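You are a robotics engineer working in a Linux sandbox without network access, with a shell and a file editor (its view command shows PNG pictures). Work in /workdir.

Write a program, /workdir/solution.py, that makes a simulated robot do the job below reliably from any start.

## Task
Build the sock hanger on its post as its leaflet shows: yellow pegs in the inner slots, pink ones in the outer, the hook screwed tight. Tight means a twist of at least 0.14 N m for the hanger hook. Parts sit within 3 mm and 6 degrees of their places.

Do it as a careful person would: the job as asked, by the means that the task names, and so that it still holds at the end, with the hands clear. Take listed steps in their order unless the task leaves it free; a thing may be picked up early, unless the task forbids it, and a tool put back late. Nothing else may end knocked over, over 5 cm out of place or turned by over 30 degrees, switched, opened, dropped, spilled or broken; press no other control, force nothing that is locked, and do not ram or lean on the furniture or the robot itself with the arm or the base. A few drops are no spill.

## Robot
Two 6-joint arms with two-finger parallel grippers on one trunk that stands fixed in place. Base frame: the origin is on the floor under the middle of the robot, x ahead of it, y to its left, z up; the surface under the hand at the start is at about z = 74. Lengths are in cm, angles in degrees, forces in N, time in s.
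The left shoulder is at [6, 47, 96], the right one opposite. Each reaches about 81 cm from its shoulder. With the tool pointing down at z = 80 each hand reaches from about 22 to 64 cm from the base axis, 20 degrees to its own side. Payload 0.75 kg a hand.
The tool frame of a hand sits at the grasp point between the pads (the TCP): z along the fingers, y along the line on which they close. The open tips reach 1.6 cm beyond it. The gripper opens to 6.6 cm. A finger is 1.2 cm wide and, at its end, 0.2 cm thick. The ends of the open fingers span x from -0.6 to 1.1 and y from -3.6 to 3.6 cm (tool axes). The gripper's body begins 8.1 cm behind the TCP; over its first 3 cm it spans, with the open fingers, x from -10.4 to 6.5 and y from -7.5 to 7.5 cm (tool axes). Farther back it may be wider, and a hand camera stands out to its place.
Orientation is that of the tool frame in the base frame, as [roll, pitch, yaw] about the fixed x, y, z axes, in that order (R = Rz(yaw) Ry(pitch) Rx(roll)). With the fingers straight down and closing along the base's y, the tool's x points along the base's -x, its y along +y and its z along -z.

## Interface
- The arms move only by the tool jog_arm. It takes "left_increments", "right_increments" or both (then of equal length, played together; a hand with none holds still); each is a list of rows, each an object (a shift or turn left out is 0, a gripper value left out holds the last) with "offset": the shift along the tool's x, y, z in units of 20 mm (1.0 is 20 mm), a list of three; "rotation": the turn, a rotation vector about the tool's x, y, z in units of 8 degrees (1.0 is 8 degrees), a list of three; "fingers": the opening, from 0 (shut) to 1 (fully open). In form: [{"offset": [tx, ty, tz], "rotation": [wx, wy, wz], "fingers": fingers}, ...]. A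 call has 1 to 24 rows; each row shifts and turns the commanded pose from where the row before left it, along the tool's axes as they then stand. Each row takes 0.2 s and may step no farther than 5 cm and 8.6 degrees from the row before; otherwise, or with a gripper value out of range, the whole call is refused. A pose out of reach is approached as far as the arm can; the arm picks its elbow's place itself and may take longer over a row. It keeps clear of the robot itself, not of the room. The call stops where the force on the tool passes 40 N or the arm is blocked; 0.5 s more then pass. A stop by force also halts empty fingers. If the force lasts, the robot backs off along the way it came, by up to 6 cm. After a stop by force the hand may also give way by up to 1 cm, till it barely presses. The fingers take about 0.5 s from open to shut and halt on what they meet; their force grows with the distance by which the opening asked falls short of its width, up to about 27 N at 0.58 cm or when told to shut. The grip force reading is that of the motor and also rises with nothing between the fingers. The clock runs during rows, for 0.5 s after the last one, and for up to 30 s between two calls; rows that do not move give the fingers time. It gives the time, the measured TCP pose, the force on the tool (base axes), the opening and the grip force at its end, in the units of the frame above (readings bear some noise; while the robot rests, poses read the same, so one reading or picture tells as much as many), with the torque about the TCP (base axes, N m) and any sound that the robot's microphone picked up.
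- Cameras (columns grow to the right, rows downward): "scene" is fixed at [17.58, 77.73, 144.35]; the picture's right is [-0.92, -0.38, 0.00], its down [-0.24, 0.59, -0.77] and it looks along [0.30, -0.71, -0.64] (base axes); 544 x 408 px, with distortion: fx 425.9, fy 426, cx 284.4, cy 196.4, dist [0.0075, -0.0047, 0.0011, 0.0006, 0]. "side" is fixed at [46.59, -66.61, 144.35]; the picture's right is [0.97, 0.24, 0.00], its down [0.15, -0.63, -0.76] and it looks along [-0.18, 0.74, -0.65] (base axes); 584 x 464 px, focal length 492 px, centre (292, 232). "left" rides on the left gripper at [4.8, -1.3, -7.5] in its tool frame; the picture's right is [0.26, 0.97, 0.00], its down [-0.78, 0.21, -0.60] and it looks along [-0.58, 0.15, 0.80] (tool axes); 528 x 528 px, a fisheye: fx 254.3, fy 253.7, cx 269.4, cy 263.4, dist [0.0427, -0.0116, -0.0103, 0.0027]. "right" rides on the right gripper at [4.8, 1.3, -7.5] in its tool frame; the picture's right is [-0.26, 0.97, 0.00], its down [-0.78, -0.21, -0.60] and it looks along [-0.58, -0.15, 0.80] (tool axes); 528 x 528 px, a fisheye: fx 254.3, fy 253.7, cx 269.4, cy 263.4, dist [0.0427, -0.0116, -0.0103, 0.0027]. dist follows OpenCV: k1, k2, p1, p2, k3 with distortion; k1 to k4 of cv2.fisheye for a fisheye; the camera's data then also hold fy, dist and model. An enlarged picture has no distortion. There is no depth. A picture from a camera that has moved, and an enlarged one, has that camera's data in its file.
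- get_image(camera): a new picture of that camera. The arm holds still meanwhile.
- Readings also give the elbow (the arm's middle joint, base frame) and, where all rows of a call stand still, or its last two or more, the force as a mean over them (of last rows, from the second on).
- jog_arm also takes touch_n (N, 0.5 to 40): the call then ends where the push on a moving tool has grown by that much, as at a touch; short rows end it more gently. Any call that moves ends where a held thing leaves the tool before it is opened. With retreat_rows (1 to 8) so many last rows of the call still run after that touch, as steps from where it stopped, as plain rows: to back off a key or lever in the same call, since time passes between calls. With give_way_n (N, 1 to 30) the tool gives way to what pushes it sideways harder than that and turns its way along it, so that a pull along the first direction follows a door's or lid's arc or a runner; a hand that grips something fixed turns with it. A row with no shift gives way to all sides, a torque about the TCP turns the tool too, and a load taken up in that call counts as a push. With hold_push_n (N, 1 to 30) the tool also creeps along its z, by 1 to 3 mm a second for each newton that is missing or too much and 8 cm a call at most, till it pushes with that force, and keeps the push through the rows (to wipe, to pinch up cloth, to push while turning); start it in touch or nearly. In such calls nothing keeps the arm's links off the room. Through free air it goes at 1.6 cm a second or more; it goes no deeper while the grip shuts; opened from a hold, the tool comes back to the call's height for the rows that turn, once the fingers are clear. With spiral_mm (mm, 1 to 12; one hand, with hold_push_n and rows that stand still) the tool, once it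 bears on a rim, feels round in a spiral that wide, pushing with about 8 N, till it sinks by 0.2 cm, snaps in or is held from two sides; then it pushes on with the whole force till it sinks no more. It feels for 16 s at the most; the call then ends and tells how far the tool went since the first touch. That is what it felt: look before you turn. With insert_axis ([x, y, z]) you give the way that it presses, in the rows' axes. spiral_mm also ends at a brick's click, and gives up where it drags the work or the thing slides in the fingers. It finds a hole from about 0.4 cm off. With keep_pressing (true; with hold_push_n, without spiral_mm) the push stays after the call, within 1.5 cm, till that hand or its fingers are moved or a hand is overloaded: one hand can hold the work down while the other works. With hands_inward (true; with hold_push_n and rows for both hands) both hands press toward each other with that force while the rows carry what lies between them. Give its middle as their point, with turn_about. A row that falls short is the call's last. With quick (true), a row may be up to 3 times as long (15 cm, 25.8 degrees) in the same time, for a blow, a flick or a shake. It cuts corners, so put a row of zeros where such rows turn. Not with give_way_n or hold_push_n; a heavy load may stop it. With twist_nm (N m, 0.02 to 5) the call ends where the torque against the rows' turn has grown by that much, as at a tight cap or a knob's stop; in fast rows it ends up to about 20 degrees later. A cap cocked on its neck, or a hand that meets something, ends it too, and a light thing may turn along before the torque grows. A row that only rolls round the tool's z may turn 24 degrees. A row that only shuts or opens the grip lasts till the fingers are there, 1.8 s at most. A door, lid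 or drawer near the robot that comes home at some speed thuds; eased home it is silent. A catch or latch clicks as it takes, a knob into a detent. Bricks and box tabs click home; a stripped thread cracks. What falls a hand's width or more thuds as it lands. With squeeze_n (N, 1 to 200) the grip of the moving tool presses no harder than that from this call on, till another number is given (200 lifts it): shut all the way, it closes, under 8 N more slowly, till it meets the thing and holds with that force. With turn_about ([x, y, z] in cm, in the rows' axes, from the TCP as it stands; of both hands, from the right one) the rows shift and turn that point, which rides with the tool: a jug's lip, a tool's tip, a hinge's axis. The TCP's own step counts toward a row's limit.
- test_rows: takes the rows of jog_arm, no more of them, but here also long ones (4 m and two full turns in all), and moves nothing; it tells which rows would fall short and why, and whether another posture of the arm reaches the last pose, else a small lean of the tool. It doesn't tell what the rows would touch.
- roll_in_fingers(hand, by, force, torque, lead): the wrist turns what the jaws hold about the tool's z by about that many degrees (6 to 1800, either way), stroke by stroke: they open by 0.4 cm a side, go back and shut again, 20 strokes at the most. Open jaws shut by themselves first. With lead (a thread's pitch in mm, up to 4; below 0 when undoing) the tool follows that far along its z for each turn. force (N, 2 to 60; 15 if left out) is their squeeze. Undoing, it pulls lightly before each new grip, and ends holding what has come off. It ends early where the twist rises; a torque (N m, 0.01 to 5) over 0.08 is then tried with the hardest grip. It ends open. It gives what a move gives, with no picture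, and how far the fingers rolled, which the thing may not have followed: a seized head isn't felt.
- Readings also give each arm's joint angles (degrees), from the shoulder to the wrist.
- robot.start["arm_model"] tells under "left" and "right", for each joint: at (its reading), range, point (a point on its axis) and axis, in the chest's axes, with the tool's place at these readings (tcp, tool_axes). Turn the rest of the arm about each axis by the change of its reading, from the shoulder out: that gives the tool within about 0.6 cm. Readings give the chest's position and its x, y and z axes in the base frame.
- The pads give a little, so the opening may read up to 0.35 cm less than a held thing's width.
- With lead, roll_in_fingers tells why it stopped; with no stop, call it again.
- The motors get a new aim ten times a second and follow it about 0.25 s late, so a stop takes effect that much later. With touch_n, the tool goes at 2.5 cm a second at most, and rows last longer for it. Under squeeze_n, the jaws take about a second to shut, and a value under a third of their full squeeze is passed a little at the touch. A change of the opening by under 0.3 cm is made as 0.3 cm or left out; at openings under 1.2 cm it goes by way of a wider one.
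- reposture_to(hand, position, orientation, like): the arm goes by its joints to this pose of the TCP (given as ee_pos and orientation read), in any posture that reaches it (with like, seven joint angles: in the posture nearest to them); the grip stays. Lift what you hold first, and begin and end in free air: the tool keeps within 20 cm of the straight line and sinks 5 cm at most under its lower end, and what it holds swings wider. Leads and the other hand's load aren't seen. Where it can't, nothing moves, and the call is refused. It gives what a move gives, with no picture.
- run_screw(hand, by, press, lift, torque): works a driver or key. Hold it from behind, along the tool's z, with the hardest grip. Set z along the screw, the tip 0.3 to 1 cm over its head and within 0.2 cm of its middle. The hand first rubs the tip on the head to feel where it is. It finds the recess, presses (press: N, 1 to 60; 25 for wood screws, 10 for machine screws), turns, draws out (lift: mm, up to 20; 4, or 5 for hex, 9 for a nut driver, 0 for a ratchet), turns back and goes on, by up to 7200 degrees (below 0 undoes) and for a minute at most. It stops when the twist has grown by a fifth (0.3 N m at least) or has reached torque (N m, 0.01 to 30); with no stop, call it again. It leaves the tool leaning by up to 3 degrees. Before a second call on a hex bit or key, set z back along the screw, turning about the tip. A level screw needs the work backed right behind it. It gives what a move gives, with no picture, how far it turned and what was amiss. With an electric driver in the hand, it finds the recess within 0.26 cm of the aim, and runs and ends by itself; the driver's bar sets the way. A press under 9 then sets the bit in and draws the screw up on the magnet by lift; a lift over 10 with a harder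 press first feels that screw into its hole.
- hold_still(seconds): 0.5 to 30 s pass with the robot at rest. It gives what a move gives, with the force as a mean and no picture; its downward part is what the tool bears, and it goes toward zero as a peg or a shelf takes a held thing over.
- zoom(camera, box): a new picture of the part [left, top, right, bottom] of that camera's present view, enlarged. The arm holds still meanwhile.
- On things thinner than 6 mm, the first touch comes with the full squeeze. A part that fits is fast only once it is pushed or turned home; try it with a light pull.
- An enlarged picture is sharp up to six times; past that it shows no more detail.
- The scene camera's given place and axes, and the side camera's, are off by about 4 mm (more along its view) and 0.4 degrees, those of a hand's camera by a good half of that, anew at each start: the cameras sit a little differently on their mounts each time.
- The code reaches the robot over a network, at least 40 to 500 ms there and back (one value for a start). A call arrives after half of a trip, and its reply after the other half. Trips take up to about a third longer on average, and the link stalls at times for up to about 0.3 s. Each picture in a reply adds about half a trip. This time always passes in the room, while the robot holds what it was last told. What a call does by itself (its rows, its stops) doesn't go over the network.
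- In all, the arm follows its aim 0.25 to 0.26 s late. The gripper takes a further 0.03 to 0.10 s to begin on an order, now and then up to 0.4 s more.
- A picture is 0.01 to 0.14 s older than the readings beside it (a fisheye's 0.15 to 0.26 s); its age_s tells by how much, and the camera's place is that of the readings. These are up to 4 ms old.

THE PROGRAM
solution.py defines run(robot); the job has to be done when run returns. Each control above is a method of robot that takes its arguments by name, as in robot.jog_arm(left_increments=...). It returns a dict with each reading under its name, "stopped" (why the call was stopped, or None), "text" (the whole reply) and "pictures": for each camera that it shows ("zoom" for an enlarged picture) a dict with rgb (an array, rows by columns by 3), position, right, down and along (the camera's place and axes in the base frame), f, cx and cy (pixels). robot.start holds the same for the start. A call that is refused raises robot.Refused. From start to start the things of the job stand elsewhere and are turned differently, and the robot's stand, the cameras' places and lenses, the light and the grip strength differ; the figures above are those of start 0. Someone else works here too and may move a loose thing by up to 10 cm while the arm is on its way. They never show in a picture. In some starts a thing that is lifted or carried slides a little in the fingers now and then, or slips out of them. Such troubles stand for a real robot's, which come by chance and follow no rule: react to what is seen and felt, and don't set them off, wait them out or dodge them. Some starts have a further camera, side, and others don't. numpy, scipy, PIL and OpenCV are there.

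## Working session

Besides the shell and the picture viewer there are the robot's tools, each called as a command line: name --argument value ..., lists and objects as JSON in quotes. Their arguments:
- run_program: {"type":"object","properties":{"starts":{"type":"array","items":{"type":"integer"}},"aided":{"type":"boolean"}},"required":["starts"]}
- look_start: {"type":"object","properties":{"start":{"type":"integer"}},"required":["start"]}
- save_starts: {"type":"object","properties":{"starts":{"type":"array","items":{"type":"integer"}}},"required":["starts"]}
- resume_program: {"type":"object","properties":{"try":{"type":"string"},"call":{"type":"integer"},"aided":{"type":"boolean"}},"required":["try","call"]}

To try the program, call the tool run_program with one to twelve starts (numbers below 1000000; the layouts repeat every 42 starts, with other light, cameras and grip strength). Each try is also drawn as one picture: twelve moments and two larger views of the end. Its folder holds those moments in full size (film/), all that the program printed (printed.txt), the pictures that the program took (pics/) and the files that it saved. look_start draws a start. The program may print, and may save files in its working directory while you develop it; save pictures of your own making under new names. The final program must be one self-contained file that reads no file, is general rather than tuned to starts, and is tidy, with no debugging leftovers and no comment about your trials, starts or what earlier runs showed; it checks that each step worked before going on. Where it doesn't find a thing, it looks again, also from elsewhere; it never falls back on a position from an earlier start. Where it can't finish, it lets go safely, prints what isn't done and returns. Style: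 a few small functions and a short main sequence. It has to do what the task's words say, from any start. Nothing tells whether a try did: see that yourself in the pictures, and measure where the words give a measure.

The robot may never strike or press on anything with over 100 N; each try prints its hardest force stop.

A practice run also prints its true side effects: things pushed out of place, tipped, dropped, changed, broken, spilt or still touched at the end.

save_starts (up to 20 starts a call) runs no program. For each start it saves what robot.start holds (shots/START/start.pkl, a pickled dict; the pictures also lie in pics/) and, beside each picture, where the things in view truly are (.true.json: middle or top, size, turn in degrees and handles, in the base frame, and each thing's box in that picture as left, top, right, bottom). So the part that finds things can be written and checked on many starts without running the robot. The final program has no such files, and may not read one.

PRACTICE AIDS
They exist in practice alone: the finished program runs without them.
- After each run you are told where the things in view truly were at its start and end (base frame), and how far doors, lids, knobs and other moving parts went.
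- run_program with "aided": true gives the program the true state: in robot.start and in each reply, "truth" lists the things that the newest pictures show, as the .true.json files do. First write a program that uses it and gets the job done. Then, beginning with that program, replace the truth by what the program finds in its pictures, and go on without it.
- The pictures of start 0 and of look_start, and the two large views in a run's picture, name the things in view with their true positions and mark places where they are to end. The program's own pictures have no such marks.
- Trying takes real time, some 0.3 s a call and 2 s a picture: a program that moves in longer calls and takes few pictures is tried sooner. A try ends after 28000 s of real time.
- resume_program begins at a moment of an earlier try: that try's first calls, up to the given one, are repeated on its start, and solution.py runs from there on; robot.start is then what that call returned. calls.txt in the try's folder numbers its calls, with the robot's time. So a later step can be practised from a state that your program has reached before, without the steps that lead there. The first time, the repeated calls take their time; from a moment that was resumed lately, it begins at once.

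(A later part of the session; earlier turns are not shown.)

View /workdir/runs/050_start338/film.png

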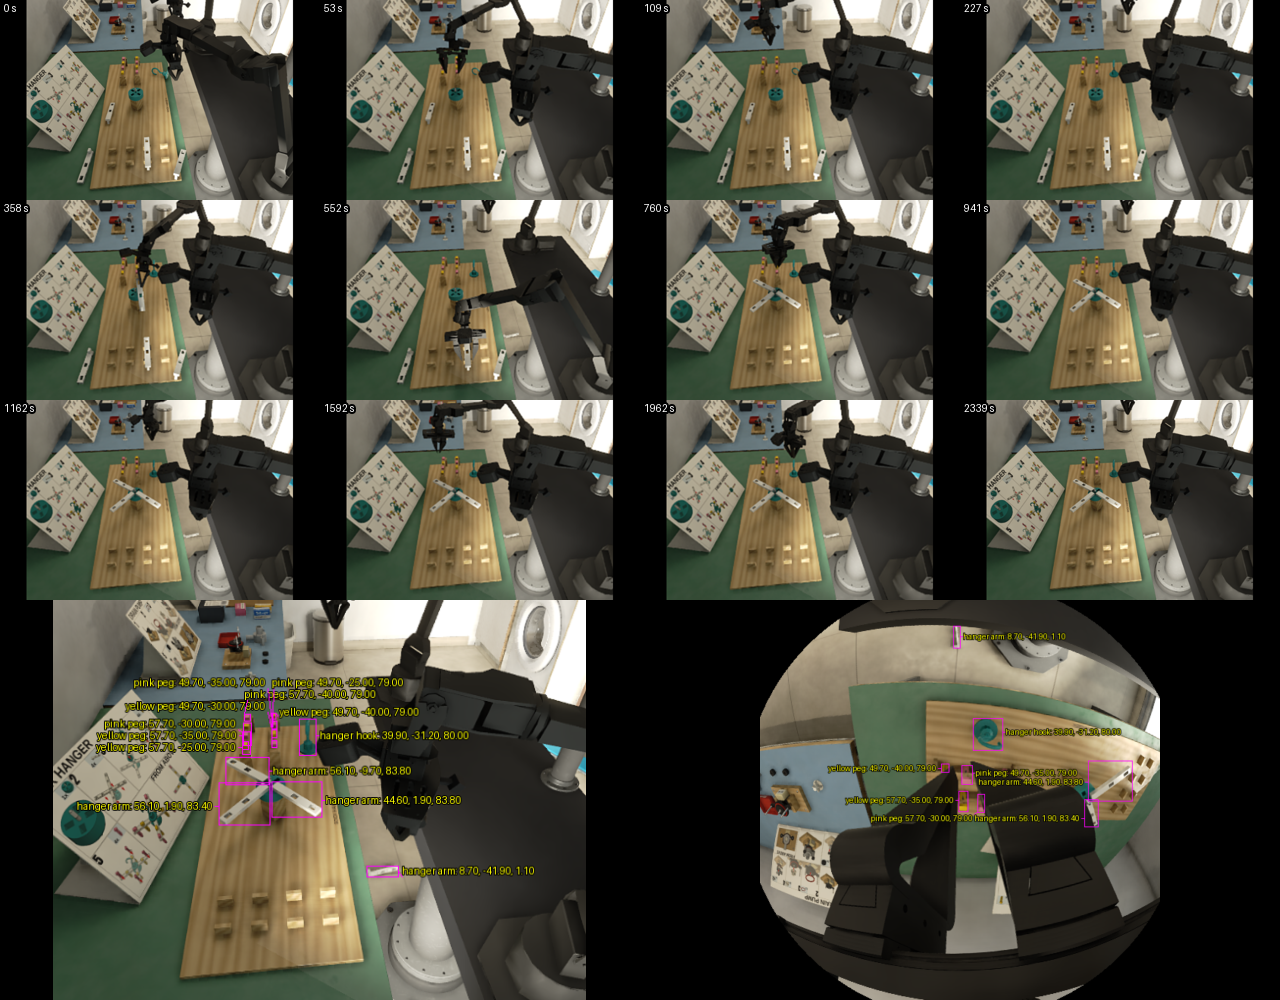

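```bash
cd /workdir; awk '$2>=225 && $2<=470' runs/050_start338/calls.txt | awk '{printf "%s:%s:%s ", $1,$2,substr($4,1,4)}' | fold -w 220; echo; ls runs/050_start338/pics | sed -n '1,6p;200,206p'
```

```text
92:226.8:jog_ 93:227.8:jog_ 94:233.3:jog_ 95:234.2:jog_ 96:234.3:zoom 97:237.8:jog_ 98:239.1:jog_ 99:240.3:jog_ 100:241.6:jog_ 101:241.7:zoom 102:245.1:jog_ 103:246.1:jog_ 104:248.2:jog_ 105:248.3:zoom 106:253.3:jog_ 107
:257.2:jog_ 108:257.3:zoom 109:260.3:jog_ 110:263.3:jog_ 111:263.5:zoom 112:267.4:jog_ 113:268.7:jog_ 114:268.8:zoom 115:272.4:hold 116:272.5:zoom 117:275.6:jog_ 118:278.6:jog_ 119:284.1:jog_ 120:284.3:zoom 121:292.1:jog
_ 122:296.0:jog_ 123:296.1:zoom 124:298.4:jog_ 125:301.8:jog_ 126:302.0:zoom 127:305.9:hold 128:306.0:zoom 129:310.6:jog_ 130:316.1:jog_ 131:319.9:jog_ 132:320.1:zoom 133:327.7:jog_ 134:327.9:zoom 135:330.7:jog_ 136:334.
4:jog_ 137:335.9:jog_ 138:336.0:zoom 139:339.1:jog_ 140:339.2:zoom 141:342.1:jog_ 142:343.3:jog_ 143:344.5:jog_ 144:345.6:jog_ 145:346.4:jog_ 146:347.5:jog_ 147:349.5:jog_ 148:353.2:jog_ 149:353.3:zoom 150:358.2:jog_ 151
:358.4:zoom 152:360.0:jog_ 153:365.5:jog_ 154:365.6:zoom 155:367.6:hold 156:367.8:zoom 157:374.1:jog_ 158:379.4:jog_ 159:379.6:zoom 160:386.1:jog_ 161:386.3:zoom 162:387.9:jog_ 163:393.4:jog_ 164:393.5:zoom 165:395.4:hol
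d 166:400.7:jog_ 167:405.2:jog_ 168:405.3:zoom 169:410.3:jog_ 170:412.8:jog_ 171:413.6:jog_ 172:415.0:jog_ 173:417.3:jog_ 174:418.3:jog_ 175:421.6:jog_ 176:421.7:get_ 177:423.1:zoom 178:424.1:zoom 179:426.2:jog_ 180:427.
7:jog_ 181:427.8:get_ 182:429.2:zoom 183:430.3:zoom 184:432.2:jog_ 185:434.1:jog_ 186:434.2:get_ 187:436.4:jog_ 188:438.8:jog_ 189:438.9:get_ 190:440.4:zoom 191:442.0:zoom 192:444.3:jog_ 193:446.3:jog_ 194:446.5:get_ 195
:448.6:jog_ 196:451.9:jog_ 197:452.1:get_ 198:453.6:zoom 199:455.1:zoom 200:457.0:jog_ 201:458.9:jog_ 202:459.0:get_ 203:461.2:jog_ 204:465.2:jog_ 205:465.4:get_ 206:467.6:jog_ 207:469.6:jog_ 208:469.8:get_ 
000_left.json
000_left.png
000_right.json
000_right.png
000_scene.json
000_scene.png
1150_right.png
1151_zoom.json
1151_zoom.png
1154_right.json
1154_right.png
1155_zoom.json
1155_zoom.png
```

```bash
cd /workdir; python - <<'EOF'
import cv2,glob,numpy as np,re
ids=[96,101,105,108,111,114,116,120,123,126,128,132,134,138,140,149,151,154,156,159,161,164,168,176]
T={int(l.split()[0]):l.split()[1] for l in open('runs/050_start338/calls.txt')}
ims=[]
for i in ids:
    f=glob.glob('runs/050_start338/pics/%03d_*.png'%i)
    im=cv2.resize(cv2.imread(f[0]),(320,320),interpolation=cv2.INTER_AREA) if f else np.zeros((320,320,3),np.uint8)
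    cv2.putText(im,'%d t%s'%(i,T[i]),(4,18),0,0.6,(0,255,255),2); ims.append(im)
cv2.imwrite('a.png',np.vstack([np.hstack(ims[k:k+6]) for k in range(0,24,6)]))
EOF
```

```text
(no output)
```

View /workdir/a.png

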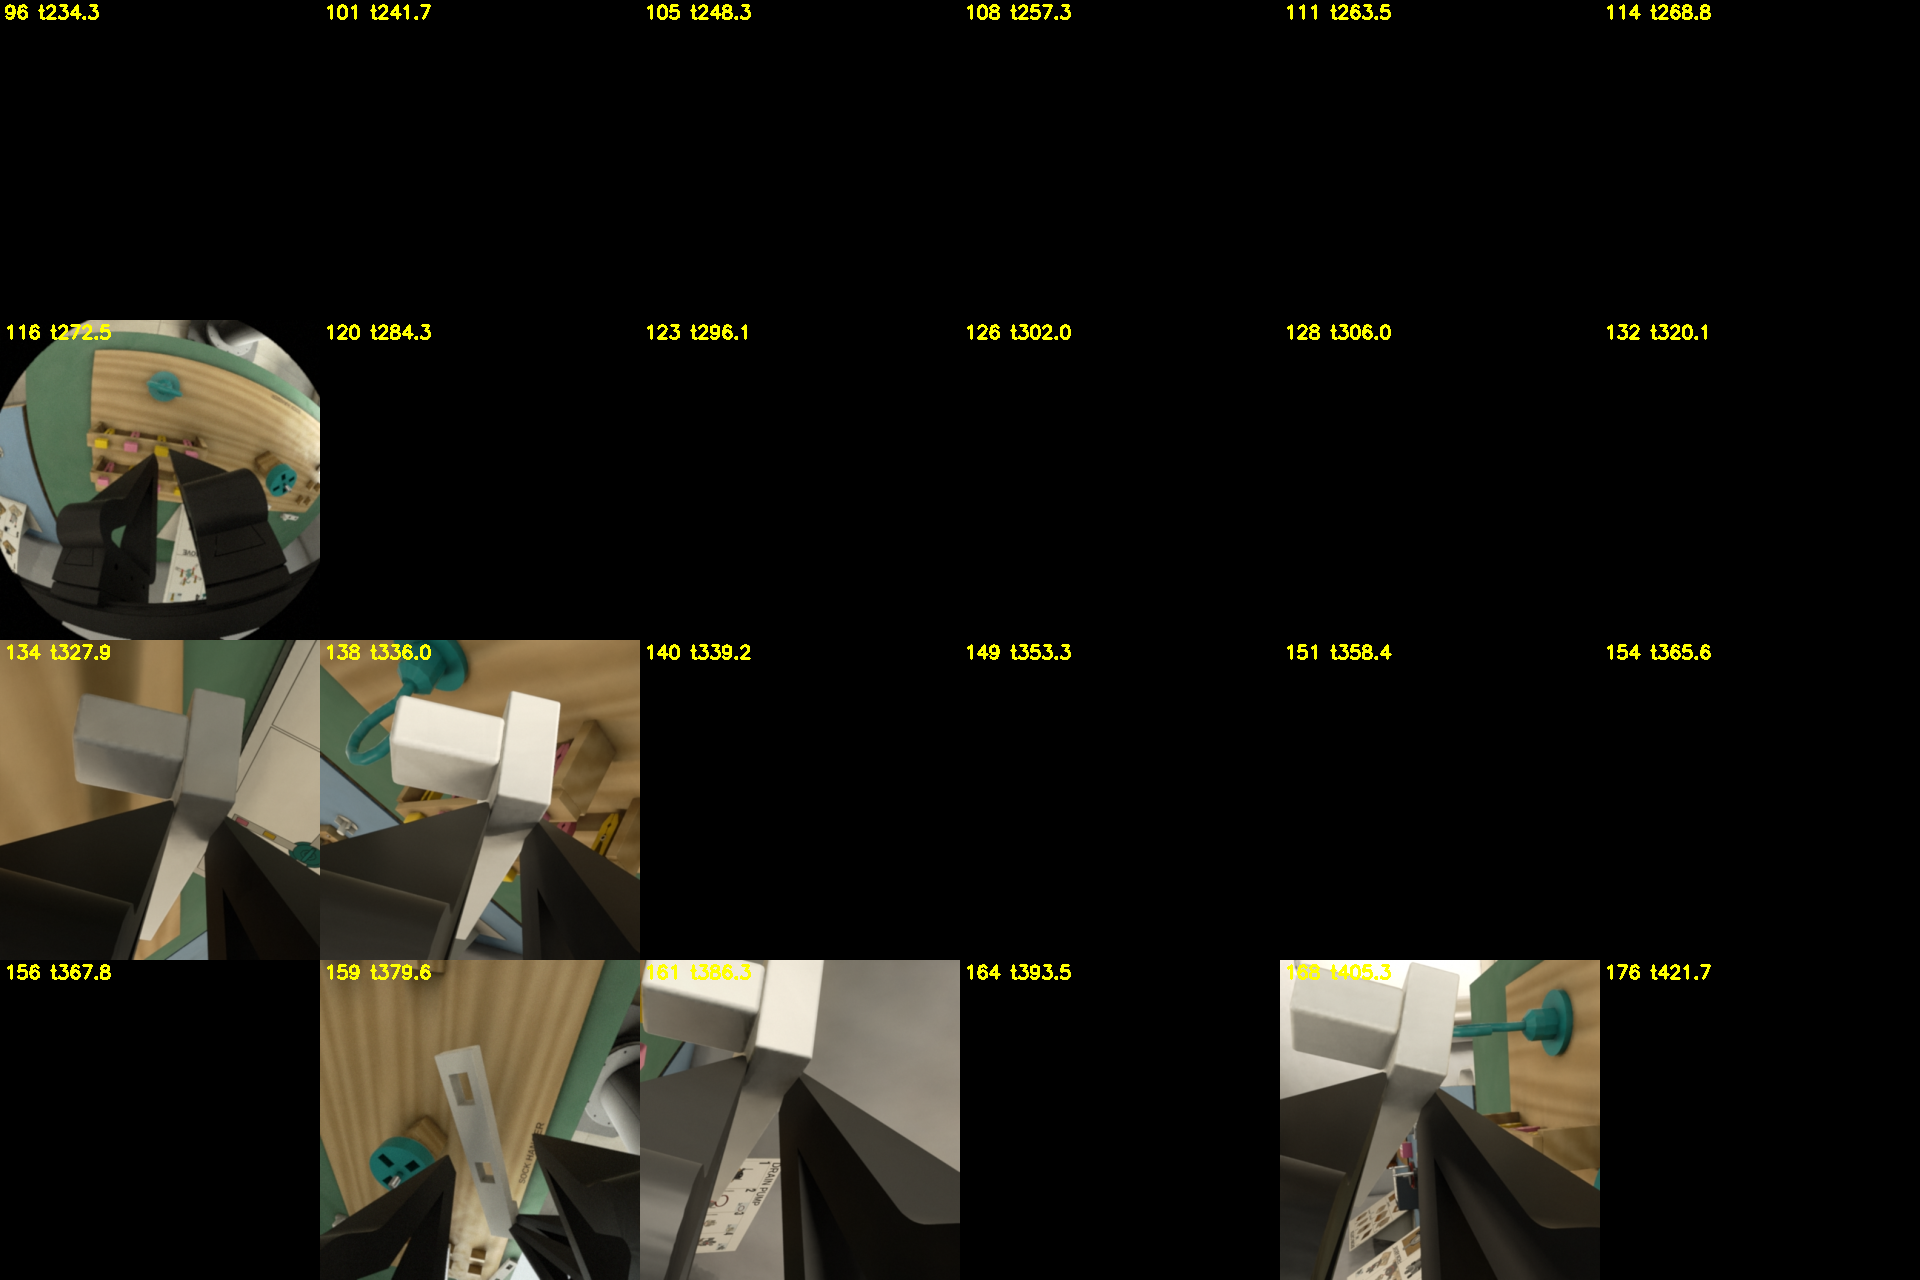

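```bash
cd /workdir; python - <<'EOF'
import cv2,glob,numpy as np,re
C=[l.split() for l in open('runs/050_start338/calls.txt')]
C=[(int(c[0]),c[1]) for c in C if c[3] in('zoom','get_image')]
F=sorted((f for f in glob.glob('runs/050_start338/pics/*.png') if not f.split('/')[-1].startswith('000')),key=lambda f:int(f.split('/')[-1].split('_')[0]))
print(len(C),len(F))
ims=[]
for (i,t),f in zip(C,F):
    if 96<=i<=178:
        im=cv2.resize(cv2.imread(f),(270,270),interpolation=cv2.INTER_AREA)
        cv2.putText(im,'%d t%s'%(i,t),(4,18),0,0.6,(0,255,255),2); ims.append(im)
ims+=[0*ims[0]]*(-len(ims)%7)
cv2.imwrite('a.png',np.vstack([np.hstack(ims[k:k+7]) for k in range(0,len(ims),7)]))
EOF
```

```text
536 536
```

View /workdir/a.png

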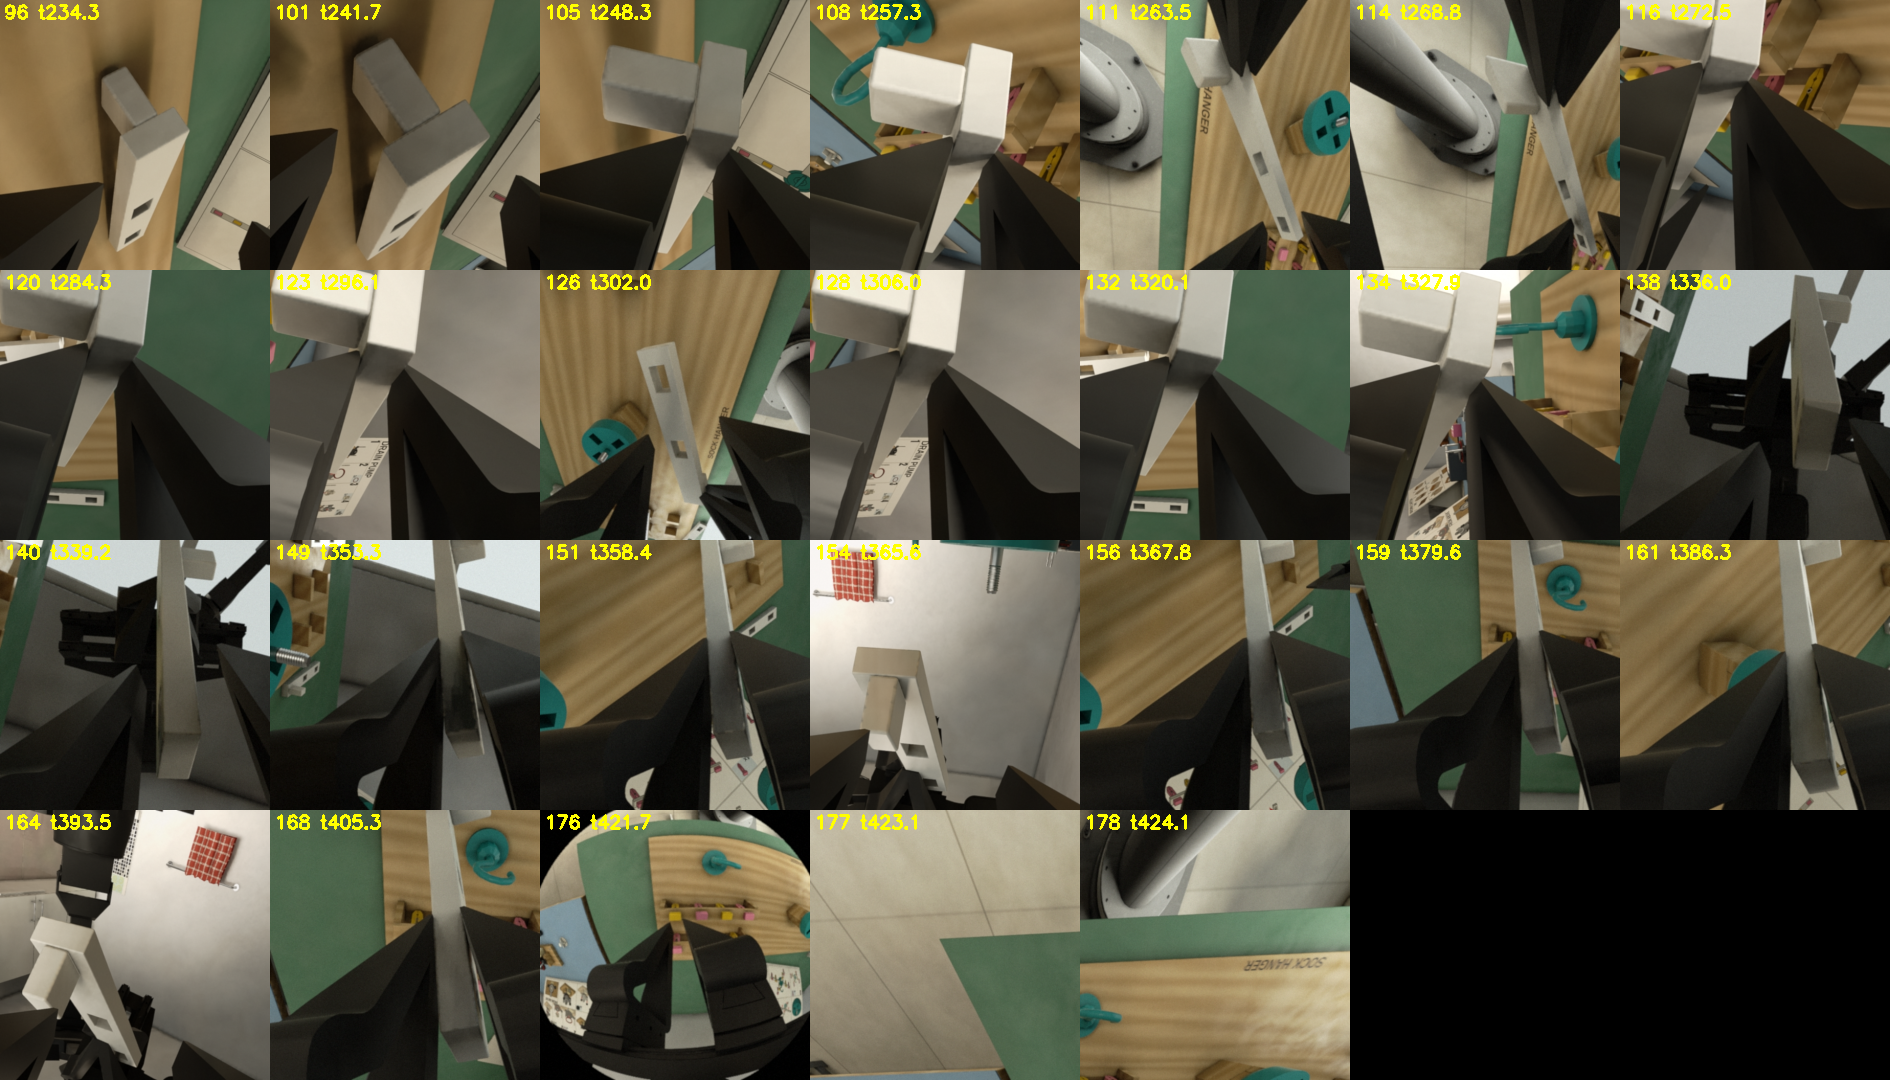

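```bash
cd /workdir && cmp solution.py old/final_050.py && echo same && wc -l solution.py && ls runs | tail -15 && cat runs/050_start338/printed.txt
```

```text
same
1862 solution.py
049_start326
049_start327
049_start328
050_start329
050_start330
050_start331
050_start332
050_start333
050_start334
050_start335
050_start336
050_start337
050_start338
050_start339
050_start340
Stopped because no arm can be brought to its place. Not done: arm, hook, yellow peg, yellow peg, yellow peg, yellow peg, pink peg, pink peg, pink peg, pink peg
```

```bash
cd /workdir && wc -l src/* && cat src/85_skills.py
```

```text
  186 src/10_geometry.py
  108 src/20_parts.py
  205 src/30_vision.py
   46 src/40_kinematics.py
  158 src/50_hand.py
   93 src/60_scene.py
  232 src/70_finding.py
  111 src/75_survey.py
  162 src/78_fitting.py
  205 src/80_planning.py
  201 src/85_skills.py
  133 src/90_job.py
 1840 total
# ---------------------------------------------------------------- taking, passing, placing and screwing

EMPTY = 0.35  # fingers that shut closer than this hold nothing
FORK = 3.0  # the opening with which the fingers turn the hook by its ring
TIGHT = 0.4  # N m as the wrist reads it, which leaves room for its friction
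FREE_SPOTS = box(range(-11, 13, 4), range(-36, 37, 4), [BOARD_TOP])  # to put a part down, in the board's frame


def sight(scene, hand, part, reach, least):
    """Look at a part that is about to be taken. Gives whether it was made out."""
    giver, view, expected = scene.other(hand), hand.look(around(part, reach)), part.pose
    pose = locate(scene, hand, view, part, reach, least)
    if pose is None:
        return False
    turned = half_turns(view, pose) if part.shape is ARM else np.eye(4)
    part.pose = pose @ turned
    if giver.held and rotvec(turned).any():
        giver.grasp.pose, giver.grasp.awkward = inv(turned) @ giver.grasp.pose, NEVER
    if gap(part.pose, expected)[1] > 20 or norm(apply(part.pose - expected, part.shape.middle)) > 2:
        raise Trouble(f'the {NAMES[part.shape]} lies otherwise than was thought')
    return True


def take(scene, hand, part, grasp):
    """Shut the fingers on a part that lies somewhere or is in the other hand."""
    grasp.risk += 1.5
    hand.set_fingers(grasp.opening)
    scene.travel(hand, hand.joints_for(part.pose @ grasp.pose @ shift(-BACK * Z)))
    plain = part.shape is HOOK or stands(part.shape, part.pose) or scene.other(hand).held
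    if not sight(scene, hand, part, 1.5, FAIR if plain else SURE):
        scene.forget(part)
        raise Trouble(f"the {NAMES[part.shape]} isn't where it was")
    for back in (1.5, 0):
        if clearance(gripper(part.pose @ grasp.pose, grasp.opening)[1:], scene.things([part]), 0.1) <= 0:
            raise Trouble(f'there is no room to take the {NAMES[part.shape]} this way')
        hand.line_to(part.pose @ grasp.pose @ shift(-back * Z))
        hand.settle(0.2)
        if hand.miss() > 0.9 or back and hand.presses():
            hand.line_to(hand.pose @ shift(-BACK * Z))
            raise Trouble(f'the {hand.name} hand meets something')
        if back:
            sight(scene, hand, part, 0.6, GOOD)
    hand.set_fingers(0)
    hand.held, hand.grasp = part, copy.copy(grasp)
    if hand.opening < EMPTY or grasp.slack is not ASKEW and abs(hand.opening + 0.1 - grasp.width) > 0.55:
        release(hand)
        scene.forget(part)
        raise Trouble(f'the fingers missed the {NAMES[part.shape]}')
    if hand.opening > grasp.width - 0.05:
        hand.grasp.slack = ASKEW
    grasp.risk, part.play = grasp.risk - 1.5, Part.play


def release(hand, ease=True):
    """Open the fingers and draw back. ease: first take off the push that the arm may have on the part."""
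    if ease:
        hand.follow([hand.joints], still=0)
    hand.set_fingers(hand.grasp.opening)
    hand.held = None
    with contextlib.suppress(Trouble):
        hand.line_to(hand.pose @ shift(-BACK * Z))


def pick_up(scene, part, hand, grasp):
    """Lift a part and, if it lay by the table's edge, take it in over the board."""
    scene.park(scene.other(hand))
    height = Lifting(part).height
    take(scene, hand, part, grasp)
    hand.line_to(shift(height * Z) @ hand.pose_at(hand.target))
    check_grip(scene, hand)
    inward = -9 - apply(inv(scene.board) @ part.pose, part.shape.middle)[0]
    for rise in (0, 2, 4) if inward > 2 else ():
        goal = like(hand.joints_for(shift([inward, 0, rise]) @ hand.pose_at(hand.target)), hand.target)
        if strain(goal) < NEVER and scene.room(hand, goal, 2) > 1.5 and scene.is_free(hand, hand.target, goal, 1.5):
            hand.follow([goal], pace=2.5)
            break


def hand_over(scene, part, given, taken):
    (giver, _), (taker, grasp) = given, taken
    scene.park(taker)
    scene.travel(giver, meeting(scene, part, given, taken))
    check_grip(scene, giver)
    take(scene, taker, part, grasp)
    release(giver)
    scene.park(giver)
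    taker.update(giver.reply)
    check_grip(scene, taker)


def resting_tool(scene, hand, turned):
    """The tool's pose, turned like this but for its heading, with the held part on a free spot, if there is one."""
    part, things = hand.held, scene.things()
    corners = np.vstack([apply(turned @ inv(hand.grasp.pose), part.shape.extent), apply(turned, ball(TIP, 1.0))])
    spots = apply(scene.board, FREE_SPOTS[norm(FREE_SPOTS[:, :2], axis=1) > 20])
    tools = (shift(spots)[:, None] @ turn(np.arange(0, 360, 20)[:, None] * Z)
             @ shift(-np.r_[corners[:, :2].mean(0), corners[:, 2].min()]) @ turned).reshape(-1, 4, 4)
    backs = tools @ shift(-BACK * Z)
    costs = strain(hand.joints_for(shift(3 * Z) @ tools)) + strain(hand.joints_for(backs))
    costs += norm(tools[:, :2, 3] - hand.pose[:2, 3], axis=1) / 20
    for k in np.argsort(costs)[:(costs < NEVER).sum()]:
        opened = gripper(tools[k], hand.grasp.opening) + gripper(backs[k], hand.grasp.opening)
        if scene.room(hand, hand.joints_for(tools[k]), 3, things[1:]) >= 3 and clearance(opened, things, 0.5) >= 0.5:
            return tools[k]


def put_down(scene, hand):
    """Set the held part on a free spot of the board; the hook on its disc, if that can be."""
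    part = hand.held
    turns = [hand.grasp.pose] * (part.shape is HOOK) + [turn(tilt * Y) for tilt in (180, 150)]
    tool = next((tool for turned in turns if (tool := resting_tool(scene, hand, turned)) is not None), None)
    if tool is None:
        raise Trouble(f'there is no room to put the {NAMES[part.shape]} down')
    scene.park(scene.other(hand))
    scene.travel(hand, hand.joints_for(shift(3 * Z) @ tool))
    hand.line_to(shift(-0.5 * Z) @ tool, 0.5, touch_n=25)
    release(hand)
    scene.forget(part)


def insert(scene, fitting):
    hand, part, target = fitting.hand, fitting.hand.held, fitting.target
    scene.park(scene.other(hand))
    scene.travel(hand, hand.joints_for(fitting.waiting()))
    hand.grasp.awkward += 2
    if not any(fitting.attempt() for _ in range(3)):
        raise Trouble(f"the {NAMES[part.shape]} doesn't go in")
    outer = part.shape is PEGS['pink']
    if outer:
        with contextlib.suppress(Trouble):
            fitting.straighten()
    release(hand, ease=not outer)
    part.pose, part.seated, part.play = target.pose @ fitting.seat, True, 2.5
    height = fitting.inspect(part)
    if height is None:
        scene.forget(part)
        raise Trouble(f"the {NAMES[part.shape]} didn't stay in its place")
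    if height > 1.0:
        part.pose, part.seated = part.pose @ shift(height * Z), False
        raise Trouble(f'the {NAMES[part.shape]} stands too high')


def fork(hand, hook, tilt, roll, back=0.0):
    """The tool's poses astride the hook's ring, leaning away from the shoulder."""
    middle = apply(hook.pose, RING * Z)
    outward = middle - hand.shoulder
    return (shift(middle) @ turn(np.degrees(np.arctan2(outward[1], outward[0])) * Z) @ turn((180 - tilt) * Y)
            @ turn(np.multiply.outer(roll, Z)) @ shift((1.1 - back) * Z - TIP))


def see_hook(scene, hand, hook):
    """See how the hook is turned on the hub."""
    view, slack, yaws = hand.look(around(hook, 1)), (0.6, (2, 2, 15)), turn(np.arange(0, 360, 20)[:, None] * Z)
    screen(scene, hand, view, hook)
    rough = best(search(view, HOOK, hook.pose @ yaws[:, None], 2.5, 5, slack))
    found = best(fit(view, HOOK, guess, slack, span) for guess in rough.pose @ yaws for span in (12, 32))
    if found.match < FAIR:
        raise Trouble("the hook isn't to be seen on the hub")
    hook.pose = upright(view.pose @ found.pose)


def stroke(scene, hand, hook, tilt):
    """Turn the hook by up to half a turn, with the fingers as a fork. Gives whether it is tight."""
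    def roll_to(roll, limit):
        rolls = np.linspace(hand.target[5], roll, 2 + int(abs(roll - hand.target[5]) / 8))[1:]
        return hand.follow(hand.joints_for(fork(hand, hook, tilt, rolls)), twist_nm=limit)

    see_hook(scene, hand, hook)
    across = inv(fork(hand, hook, tilt, 0))[:3, :3] @ hook.pose[:3, 1]
    first = (np.degrees(np.arctan2(-across[0], across[1])) + 165) % 180 - 165
    hand.follow([hand.joints_for(fork(hand, hook, tilt, first, 5.5))])
    hand.settle(0.15)
    hand.line_to(fork(hand, hook, tilt, first))
    hand.set_fingers(FORK)
    tight = False
    if roll_to(min(first + 225, 145), 0.15):
        for roll in hand.joints[5] + np.arange(3, 25, 3):
            roll_to(roll, 1.0)
            if tight := -hand.pose[:3, 2] @ hand.reply[hand.name + '_moment'] > TIGHT:
                break
    last = hand.joints[5] - 35
    for _ in range(4):
        if not roll_to(last, 1.0):
            break
    hand.set_fingers(FORK + 1.5)
    hand.line_to(fork(hand, hook, tilt, last, 5.5))
    hook.pose = hook.pose @ turn((first - last) * Z)
    return tight


def screw(scene, hook):
    def cost(choice):
        hand, tilt = choice
        return max(strain(hand.joints_for(fork(hand, hook, tilt, 0, back))) for back in (0, 5.5)) + tilt / 12

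    hand, tilt = min(itertools.product(scene.hands, range(0, 45, 2)), key=cost)
    scene.park(scene.other(hand))
    hand.set_fingers(FORK + 1.5)
    scene.travel(hand, hand.joints_for(fork(hand, hook, tilt, scene.random.uniform(-70, 20), 5.5)))
    if not any(stroke(scene, hand, hook, tilt) for _ in range(16)):
        raise Trouble("the hook doesn't get tight")
```

```bash
cd /workdir && cat src/10_geometry.py src/20_parts.py src/40_kinematics.py
```

```text
"""Builds the sock hanger on its post: four arms, the hook screwed tight, yellow pegs inside, pink pegs outside.

The hand cameras find each part by fitting its outline to their pictures. A part is lifted, passed between the hands
where its grip doesn't suit, led into its hole by sight and inspected. The main sequence is run(), at the end.
"""
import contextlib
import copy
import functools
import heapq
import itertools

import cv2
import numpy as np
from scipy.optimize import least_squares
from scipy.spatial import ConvexHull
from scipy.spatial.transform import Rotation

# ---------------------------------------------------------------- geometry (cm, degrees, 4 x 4 poses)

X, Y, Z = np.eye(3)
inv = np.linalg.inv
norm = np.linalg.norm


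def unit(v):
    return v / np.maximum(norm(v, axis=-1, keepdims=True), 1e-9)


def soft(value, low, high):
    return np.clip((value - low) / (high - low), 0, 1)


def shift(v):
    pose = np.tile(np.eye(4), np.shape(v)[:-1] + (1, 1))
    pose[..., :3, 3] = v
    return pose


def turn(rotvec):
    pose = shift(0 * rotvec)
    matrices = Rotation.from_rotvec(np.reshape(rotvec, (-1, 3)), degrees=True).as_matrix()
    pose[..., :3, :3] = matrices.reshape(pose.shape[:-2] + (3, 3))
    return pose


def frame(origin, y, z):
    """The pose at origin with this z axis and, as nearly as can be, this y axis."""
    z = unit(np.asarray(z, float))
    x = unit(np.cross(y, z))
    pose = shift(origin)
    pose[:3, :3] = np.column_stack([x, np.cross(z, x), z])
    return pose


def upright(pose):
    return frame(pose[:3, 3], pose[:3, 1], Z)


def apply(pose, points):
    return points @ pose[:3, :3].T + pose[:3, 3]


def rotvec(pose):
    return Rotation.from_matrix(pose[:3, :3]).as_rotvec(degrees=True)


def angle(a, b):
    return np.degrees(np.arccos(np.clip(unit(a) @ unit(b), -1, 1)))


def gap(a, b):
    """Distance and angle between two poses."""
    return norm(a[:3, 3] - b[:3, 3]), norm(rotvec(inv(a) @ b))


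def blend(a, b, share):
    pose = a @ turn(share * rotvec(inv(a) @ b))
    pose[:3, 3] = a[:3, 3] + share * (b[:3, 3] - a[:3, 3])
    return pose


def box(xs, ys, zs):
    return np.array(list(itertools.product(xs, ys, zs)), float)


def ring(radius, z, count=36):
    a = np.arange(count) * 2 * np.pi / count
    return np.column_stack([radius * np.cos(a), radius * np.sin(a), np.full(count, z)])


def cylinder(radius, low, high, count=24):
    return np.vstack([ring(radius, low, count), ring(radius, high, count)])


def rect(xs, ys, z):
    return box(xs, ys, [z])[[0, 1, 3, 2]]


def loop(points, radius=0.0):
    return [(a, b, radius) for a, b in zip(points, np.roll(points, -1, 0))]


def prism(low, high, radius=0.0):
    return loop(low, radius) + loop(high, radius) + [(a, b, radius) for a, b in zip(low, high)]


def drum(radius, low, high, count=72):
    return loop(ring(radius, low, count)) + loop(ring(radius, high, count)) + [(low * Z, high * Z, radius)]


class Solids:
    """Convex bodies, each given by its corners. rim holds points along their edges, about grain apart."""

    def __init__(self, bodies, grain=0.5):
        self.corners = [np.asarray(b, float) for b in bodies]
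        hulls = [ConvexHull(b) for b in self.corners]
        planes = [np.unique(hull.equations.round(5), axis=0) for hull in hulls]
        self.first = np.cumsum([0] + [len(p) for p in planes[:-1]])
        self.planes = np.vstack(planes).astype(np.float32)
        self.extent = np.vstack(self.corners)
        self.low, self.high = self.extent.min(0), self.extent.max(0)
        self.middle = (self.low + self.high) / 2
        self.size = norm(self.extent - self.middle, axis=1).max()
        lines = [np.linspace(a, b, 2 + int(norm(b - a) / grain))
                 for hull in hulls for face in hull.simplices for a, b, _ in loop(hull.points[face])]
        points = np.vstack([self.extent] + lines)
        self.rim = points[np.unique((points / grain).round(), axis=0, return_index=True)[1]]

    def heights(self, points):
        return points.astype(np.float32) @ self.planes[:, :3].T + self.planes[:, 3]

    def distance(self, points):
        """How far each point lies outside (negative: inside)."""
        return np.maximum.reduceat(self.heights(points), self.first, axis=-1).min(-1)

    def nearest(self, points, most):
        """The least distance of these points, or most if that is less."""
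        points = points[((points > self.low - most) & (points < self.high + most)).all(1)]
        return min(most, self.distance(points).min()) if len(points) else most

    def cut(self, points, eye, grow=0.0):
        """Whether a body lies on the line from each point to the eye."""
        near, far = self.heights(points) - grow, self.heights(eye) - grow
        with np.errstate(divide='ignore', invalid='ignore'):
            t = near / (near - far)
        enter = np.where(near > 0, np.where(far > 0, 2, t), 0)
        leave = np.where((near <= 0) & (far > 0), t, 1)
        return (np.maximum.reduceat(enter, self.first, axis=1)
                < np.minimum.reduceat(leave, self.first, axis=1)).any(1)


class Shape(Solids):
    """A part: its bodies, its colour, and points on its edges (round ones have a radius)."""

    def __init__(self, colour, bodies, edges, spacing=0.14):
        super().__init__(bodies)
        self.colour = colour
        samples = []
        for a, b, radius in edges:
            count = max(1, round(norm(b - a) / spacing))
            for share in (np.arange(count) + 0.5) / count:
                for r in {radius, -radius}:
                    samples.append([*(a + share * (b - a)), *unit(b - a), r])
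        samples = np.array(samples)
        self.points, self.tangents, self.radii = samples[:, :3], samples[:, 3:6], samples[:, 6:]

    def outline(self, eye):
        """The edge points that an eye (in the part's frame) sees, with their tangents."""
        points = self.points + self.radii * unit(np.cross(self.tangents, eye - self.points))
        seen = ~self.cut(points, eye, -0.012)
        return points[seen], self.tangents[seen]


def clearance(bodies, obstacles, most):
    """The least distance between two lists of (solids, pose), or most if that is less."""
    others, places = zip(*obstacles)
    backs, low, high = inv(np.array(places)), np.array([o.low for o in others]), np.array([o.high for o in others])
    for solids, pose in bodies:
        poses = backs @ pose
        middles = poses[:, :3, :3] @ solids.middle + poses[:, :3, 3]
        for k in np.flatnonzero(norm(middles - np.clip(middles, low, high), axis=1) < solids.size + most):
            most = others[k].nearest(apply(poses[k], solids.rim), most)
            most = solids.nearest(apply(inv(poses[k]), others[k].rim), most)
            if most <= 0:
                return most
    return most
# ---------------------------------------------------------------- the parts, the board and the gripper

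SLOTS = {'yellow': 7.8, 'pink': 13.2}  # the slots' distances from the hub's axis
ARM_TOP = 1.0
RING = 7.62  # how high the middle of the hook's ring is
TIP = np.array([0.33, 0, 1.6])  # between the fingers' ends, in the tool frame
CAMERA = np.array([4.8, 0, -7.5])  # about where it rides
WIDE_OPEN = 6.6


def hub_shape():
    """Origin: the middle of the top face. The sockets lie on the x and y axes."""
    edges = drum(3.6, -2.2, 0) + [(Z, 2.3 * Z, 0.4)]
    for k in range(4):
        edges += loop(apply(turn(90 * k * Z), rect((1.27, 2.93), (-0.53, 0.53), 0)))
    return Shape('teal', [cylinder(3.6, -2.2, 0), cylinder(0.4, 0, 2.4, 12)], edges)


def arm_shapes():
    """An arm; its slots' rims alone; its tenon's edges alone; and the arm with the hub and the hook's foot.

    All in the hub's frame, with the arm in the socket on the x axis."""
    (a0, a1), (b0, b1) = [(r - 0.83, r + 0.83) for r in SLOTS.values()]
    length, width, slot, height = (1.3, 15.0), (-1.1, 1.1), (-0.57, 0.57), (0, ARM_TOP)
    tenon = ((1.3, 2.9), (-0.5, 0.5), (-2.0, 0))
    bodies = [box(length, ys, height) for ys in ((-1.1, -0.57), (0.57, 1.1))] + [box(*tenon[:2], (-2.0, ARM_TOP))]
    bodies += [box(xs, width, height) for xs in ((1.3, a0), (a1, b0), (b1, 15.0))]
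    bar, stub, inner, outer = [prism(rect(xs, ys, zs[0]), rect(xs, ys, zs[1])) for xs, ys, zs in (
        (length, width, height), tenon, ((a0, a1), slot, height), ((b0, b1), slot, height))]
    discs, nut = ((3.6, -2.2, 0), (2.8, ARM_TOP, ARM_TOP + 0.6)), cylinder(1.3, ARM_TOP + 0.6, ARM_TOP + 2.55)
    return (Shape('white', bodies, bar + stub + inner + outer), Shape('white', bodies, inner[:8] + outer[:8], 0.07),
            Shape('white', bodies, stub[:4] + stub[8:], 0.07),
            Shape('white or teal', bodies + [cylinder(*disc) for disc in discs] + [nut],
                  bar + inner + outer + [edge for disc in discs for edge in drum(*disc)]))


def peg_shapes(colour):
    """A peg, and its head alone. Origin: under the middle of the head."""
    core, bevel = ((-0.95, 0.95), (-0.55, 0.55), (0.15, 1.05)), 0.15
    outward = unit(np.array([v for v in itertools.product((-1.0, 0, 1), repeat=3) if any(v)]))
    head = (box(*core)[:, None] + bevel * outward).reshape(-1, 3)
    neck, knee, tip = [rect((-x, x), (-0.5, 0.5), z) for x, z in ((0.75, 0), (0.75, -4.8), (0.33, -5.8))]
    edges = prism(*[rect(*core[:2], z) for z in core[2]], bevel)
    body = loop(neck) + loop(tip) + [(a, b, 0) for a, b in zip([*neck, *knee], [*knee, *tip])]
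    return Shape(colour, [head, np.vstack([neck, knee, tip])], edges + body, 0.1), Shape(colour, [head], edges, 0.07)


def hook_shape():
    """Origin: under the middle of the disc. The wire lies in the x-z plane."""
    sweep = np.radians(np.linspace(235, -20, 9))
    wire = np.vstack([3.25 * Z, 4.8 * Z, RING * Z + 2.2 * np.column_stack([np.cos(sweep), 0 * sweep, np.sin(sweep)])])
    foot, shoulder, neck = [ring(radius, z, 12) for radius, z in ((1.4, 0.6), (1.4, 2.55), (0.5, 3.25))]
    bodies = [cylinder(2.8, 0, 0.6), np.vstack([foot, shoulder, neck])]
    edges = drum(2.8, 0, 0.6, 48) + loop(foot) + [(0.6 * Z, 2.55 * Z, 1.38)]
    for a, b in zip(wire, wire[1:]):
        bodies.append(apply(frame(a, Y, b - a), cylinder(0.38, 0, norm(b - a), 8)))
        edges.append((a, b, 0.38))
    return Shape('teal', bodies, edges)


HUB, (ARM, RIMS, TENON, SPOKE), HOOK = hub_shape(), arm_shapes(), hook_shape()
FLIP = shift(ARM_TOP * Z) @ turn(180 * X)  # turns an arm upside down
REVERSE = shift(2 * ARM.middle * X) @ turn(180 * Z)  # and end for end
HEADS = dict(map(peg_shapes, SLOTS))  # what shows of each kind of peg over its rack
PEGS = {shape.colour: shape for shape in HEADS}
NAMES = {ARM: 'arm', HOOK: 'hook', **{shape: colour + ' peg' for colour, shape in PEGS.items()}}

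# The board's frame: its origin is the hub's, x points away from the robot and y along the board.
BOARD_TOP, TABLE_TOP, RACK_TOP = -9.6, -10.5, -3.2
BOARD_X, BOARD_Y, RACK_X = (-16.3, 17.3), (-41, 41), (-0.5, 7.5)
GROUND = Solids([box((-60, 60), (-80, 80), (TABLE_TOP - 9, TABLE_TOP)),
                 box(BOARD_X, BOARD_Y, (TABLE_TOP - 9, BOARD_TOP))], 200)
POST = Solids([apply(turn(45 * Z), box((-2.3, 2.3), (-2.3, 2.3), (BOARD_TOP, -2.2)))], 0.8)
RACKS = Solids([box((x - 1.25, x + 1.25), (-38.7, -18.4), (RACK_TOP - 1, RACK_TOP)) for x in RACK_X]
               + [box((x - 1.25, x + 1.25), ys, (BOARD_TOP, RACK_TOP)) for x in RACK_X
                  for ys in ((-38.7, -37.7), (-19.4, -18.4))], 0.8)
RESTS = Solids([box((x - 1.6, x + 1.6), (y - 0.4, y + 0.4), (BOARD_TOP, BOARD_TOP + 2.4))
                for x in (-10.8, -3.8, 3.2, 10.2) for y in (26.3, 32.8)], 0.8)
LEAFLET = Solids([np.vstack([box((18.3, 42), (-22.7, 22.7), [TABLE_TOP]), box((37, 42), (-24, 24), [17])])], 3)
STAND = Solids([box((-40, 18), (-65, 65), (0, 84))], 200)  # what the robot stands on, in the base frame


def blade(opening, side):
    """A finger's end and its section 4.7 cm farther back."""
    sections = (((-0.17, 0.84), (0, 0.146), 1.6), ((-2.02, 1.71), (0.55, 2.45), -3.1))
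    return [(rect(*section) + opening / 2 * Y) * [1, side, 1] for section in sections]


@functools.cache
def fingers(opening):
    bodies, edges = [], []
    for side in (-1, 1):
        tip, middle = blade(opening, side)
        ys = side * (opening / 2 + np.array([0.7, 2.85]))
        knuckle = np.vstack([middle, box((-2.8, 2.9), ys, (-4.1, -5.3)), box((-2.1, 2.1), ys, [-7.7])])
        bodies += [np.vstack([tip, middle]), knuckle]
        edges += loop(tip) + [(a, a + 0.7 * (b - a), 0) for a, b in zip(tip, middle)]
    return Shape('grey', bodies, edges, 0.1)


RAIL = Solids([box((-2.4, 2.4), (-8, 8), (-10.5, -7.5))], 1.0)
HOUSING = Solids([box((2, 6.7), (-2.4, 2.4), (-10.3, -7.0)), box((-4.2, 2.5), (-2.5, 2.5), (-14, -8.3)),
                  box((-10.5, -4), (-2.8, 2.8), (-14.6, -10)), cylinder(4.2, -24, -14, 8)], 1.0)
LIMBS = Solids([box((-3, 9), (-5, 5), (0, 33))], 3), Solids([cylinder(3.8, -3, 30, 8)], 3)


def gripper(pose, opening):
    return [(fingers(round(opening, 1)), pose), (RAIL, pose), (HOUSING, pose)]
# ---------------------------------------------------------------- the arms' kinematics

UPPER_ARM, FOREARM, HAND = np.array([6.0, 0, 30]), 30.0, 20.0
AXES = np.array([Z, Y, Y, Z, Y, Z])
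LOW = np.array([-174.5, -103.5, 16, -174.5, -104.5, -174.5])
HIGH = np.array([174.5, 69.7, 177.5, 174.5, 125.5, 174.5])
NEVER = np.inf  # the cost of what can't be done


def links(shoulder, joints):
    """The frames of the six joints and of the TCP, for one set of joint angles or for many."""
    joints = np.asarray(joints, float)
    pose = np.broadcast_to(shift(shoulder), joints.shape[:-1] + (4, 4))
    frames = []
    for k, link in enumerate((0 * Z, 0 * Z, UPPER_ARM, 0 * Z, FOREARM * Z, 0 * Z)):
        pose = pose @ shift(link) @ turn(joints[..., k, None] * AXES[k])
        frames.append(pose)
    return frames + [pose @ shift(HAND * Z)]


def solve(shoulder, poses):
    """Joint angles (elbow up, wrist bent down) for one TCP pose or for many; a stretched arm where it's too far."""
    wrist = poses[..., :3, 3] - HAND * poses[..., :3, 2] - shoulder
    upper, kink = norm(UPPER_ARM), np.arctan2(UPPER_ARM[0], UPPER_ARM[2])
    bend = np.arccos(np.clip(((wrist ** 2).sum(-1) - upper ** 2 - FOREARM ** 2) / (2 * upper * FOREARM), -1, 1))
    waist = np.arctan2(wrist[..., 1], wrist[..., 0])
    lean = (np.arctan2(norm(wrist[..., :2], axis=-1), wrist[..., 2])
            - np.arctan2(FOREARM * np.sin(bend), upper + FOREARM * np.cos(bend)))
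    forearm = turn(np.degrees(waist)[..., None] * Z) @ turn(np.degrees(lean + bend)[..., None] * Y)
    r = np.swapaxes(forearm[..., :3, :3], -1, -2) @ poses[..., :3, :3]
    return np.degrees(np.stack([waist, lean - kink, bend + kink, np.arctan2(r[..., 1, 2], r[..., 0, 2]),
                                np.arccos(np.clip(r[..., 2, 2], -1, 1)), np.arctan2(r[..., 2, 1], -r[..., 2, 0])], -1))


def like(joints, other):
    """The same postures, with the wrist turned over where that is nearer to the other joint angles."""
    both = np.stack([joints, joints * [1, 1, 1, 1, -1, 1] + [0, 0, 0, 180, 0, 180]])
    apart = (both - other + 180) % 360 - 180
    return other + np.where((abs(apart[0]) - abs(apart[1])).sum(-1, keepdims=True) <= 0, *apart)


def strain(joints):
    """0 for an easy posture; it grows toward a straight wrist, a stretched elbow and limits, and is NEVER there."""
    spare = np.minimum(joints - [-90, -90, 30, -170, -100, -170], [90, 66.5, 170, 170, 121, 170] - joints)
    near = (soft(spare, np.array([10, 8, 22, 25, 15, 25]), 0) ** 2).sum(-1) + 5 * soft(abs(joints[..., 4]), 26, 0) ** 3
    return np.where(spare.min(-1) > 0, near, NEVER)
```

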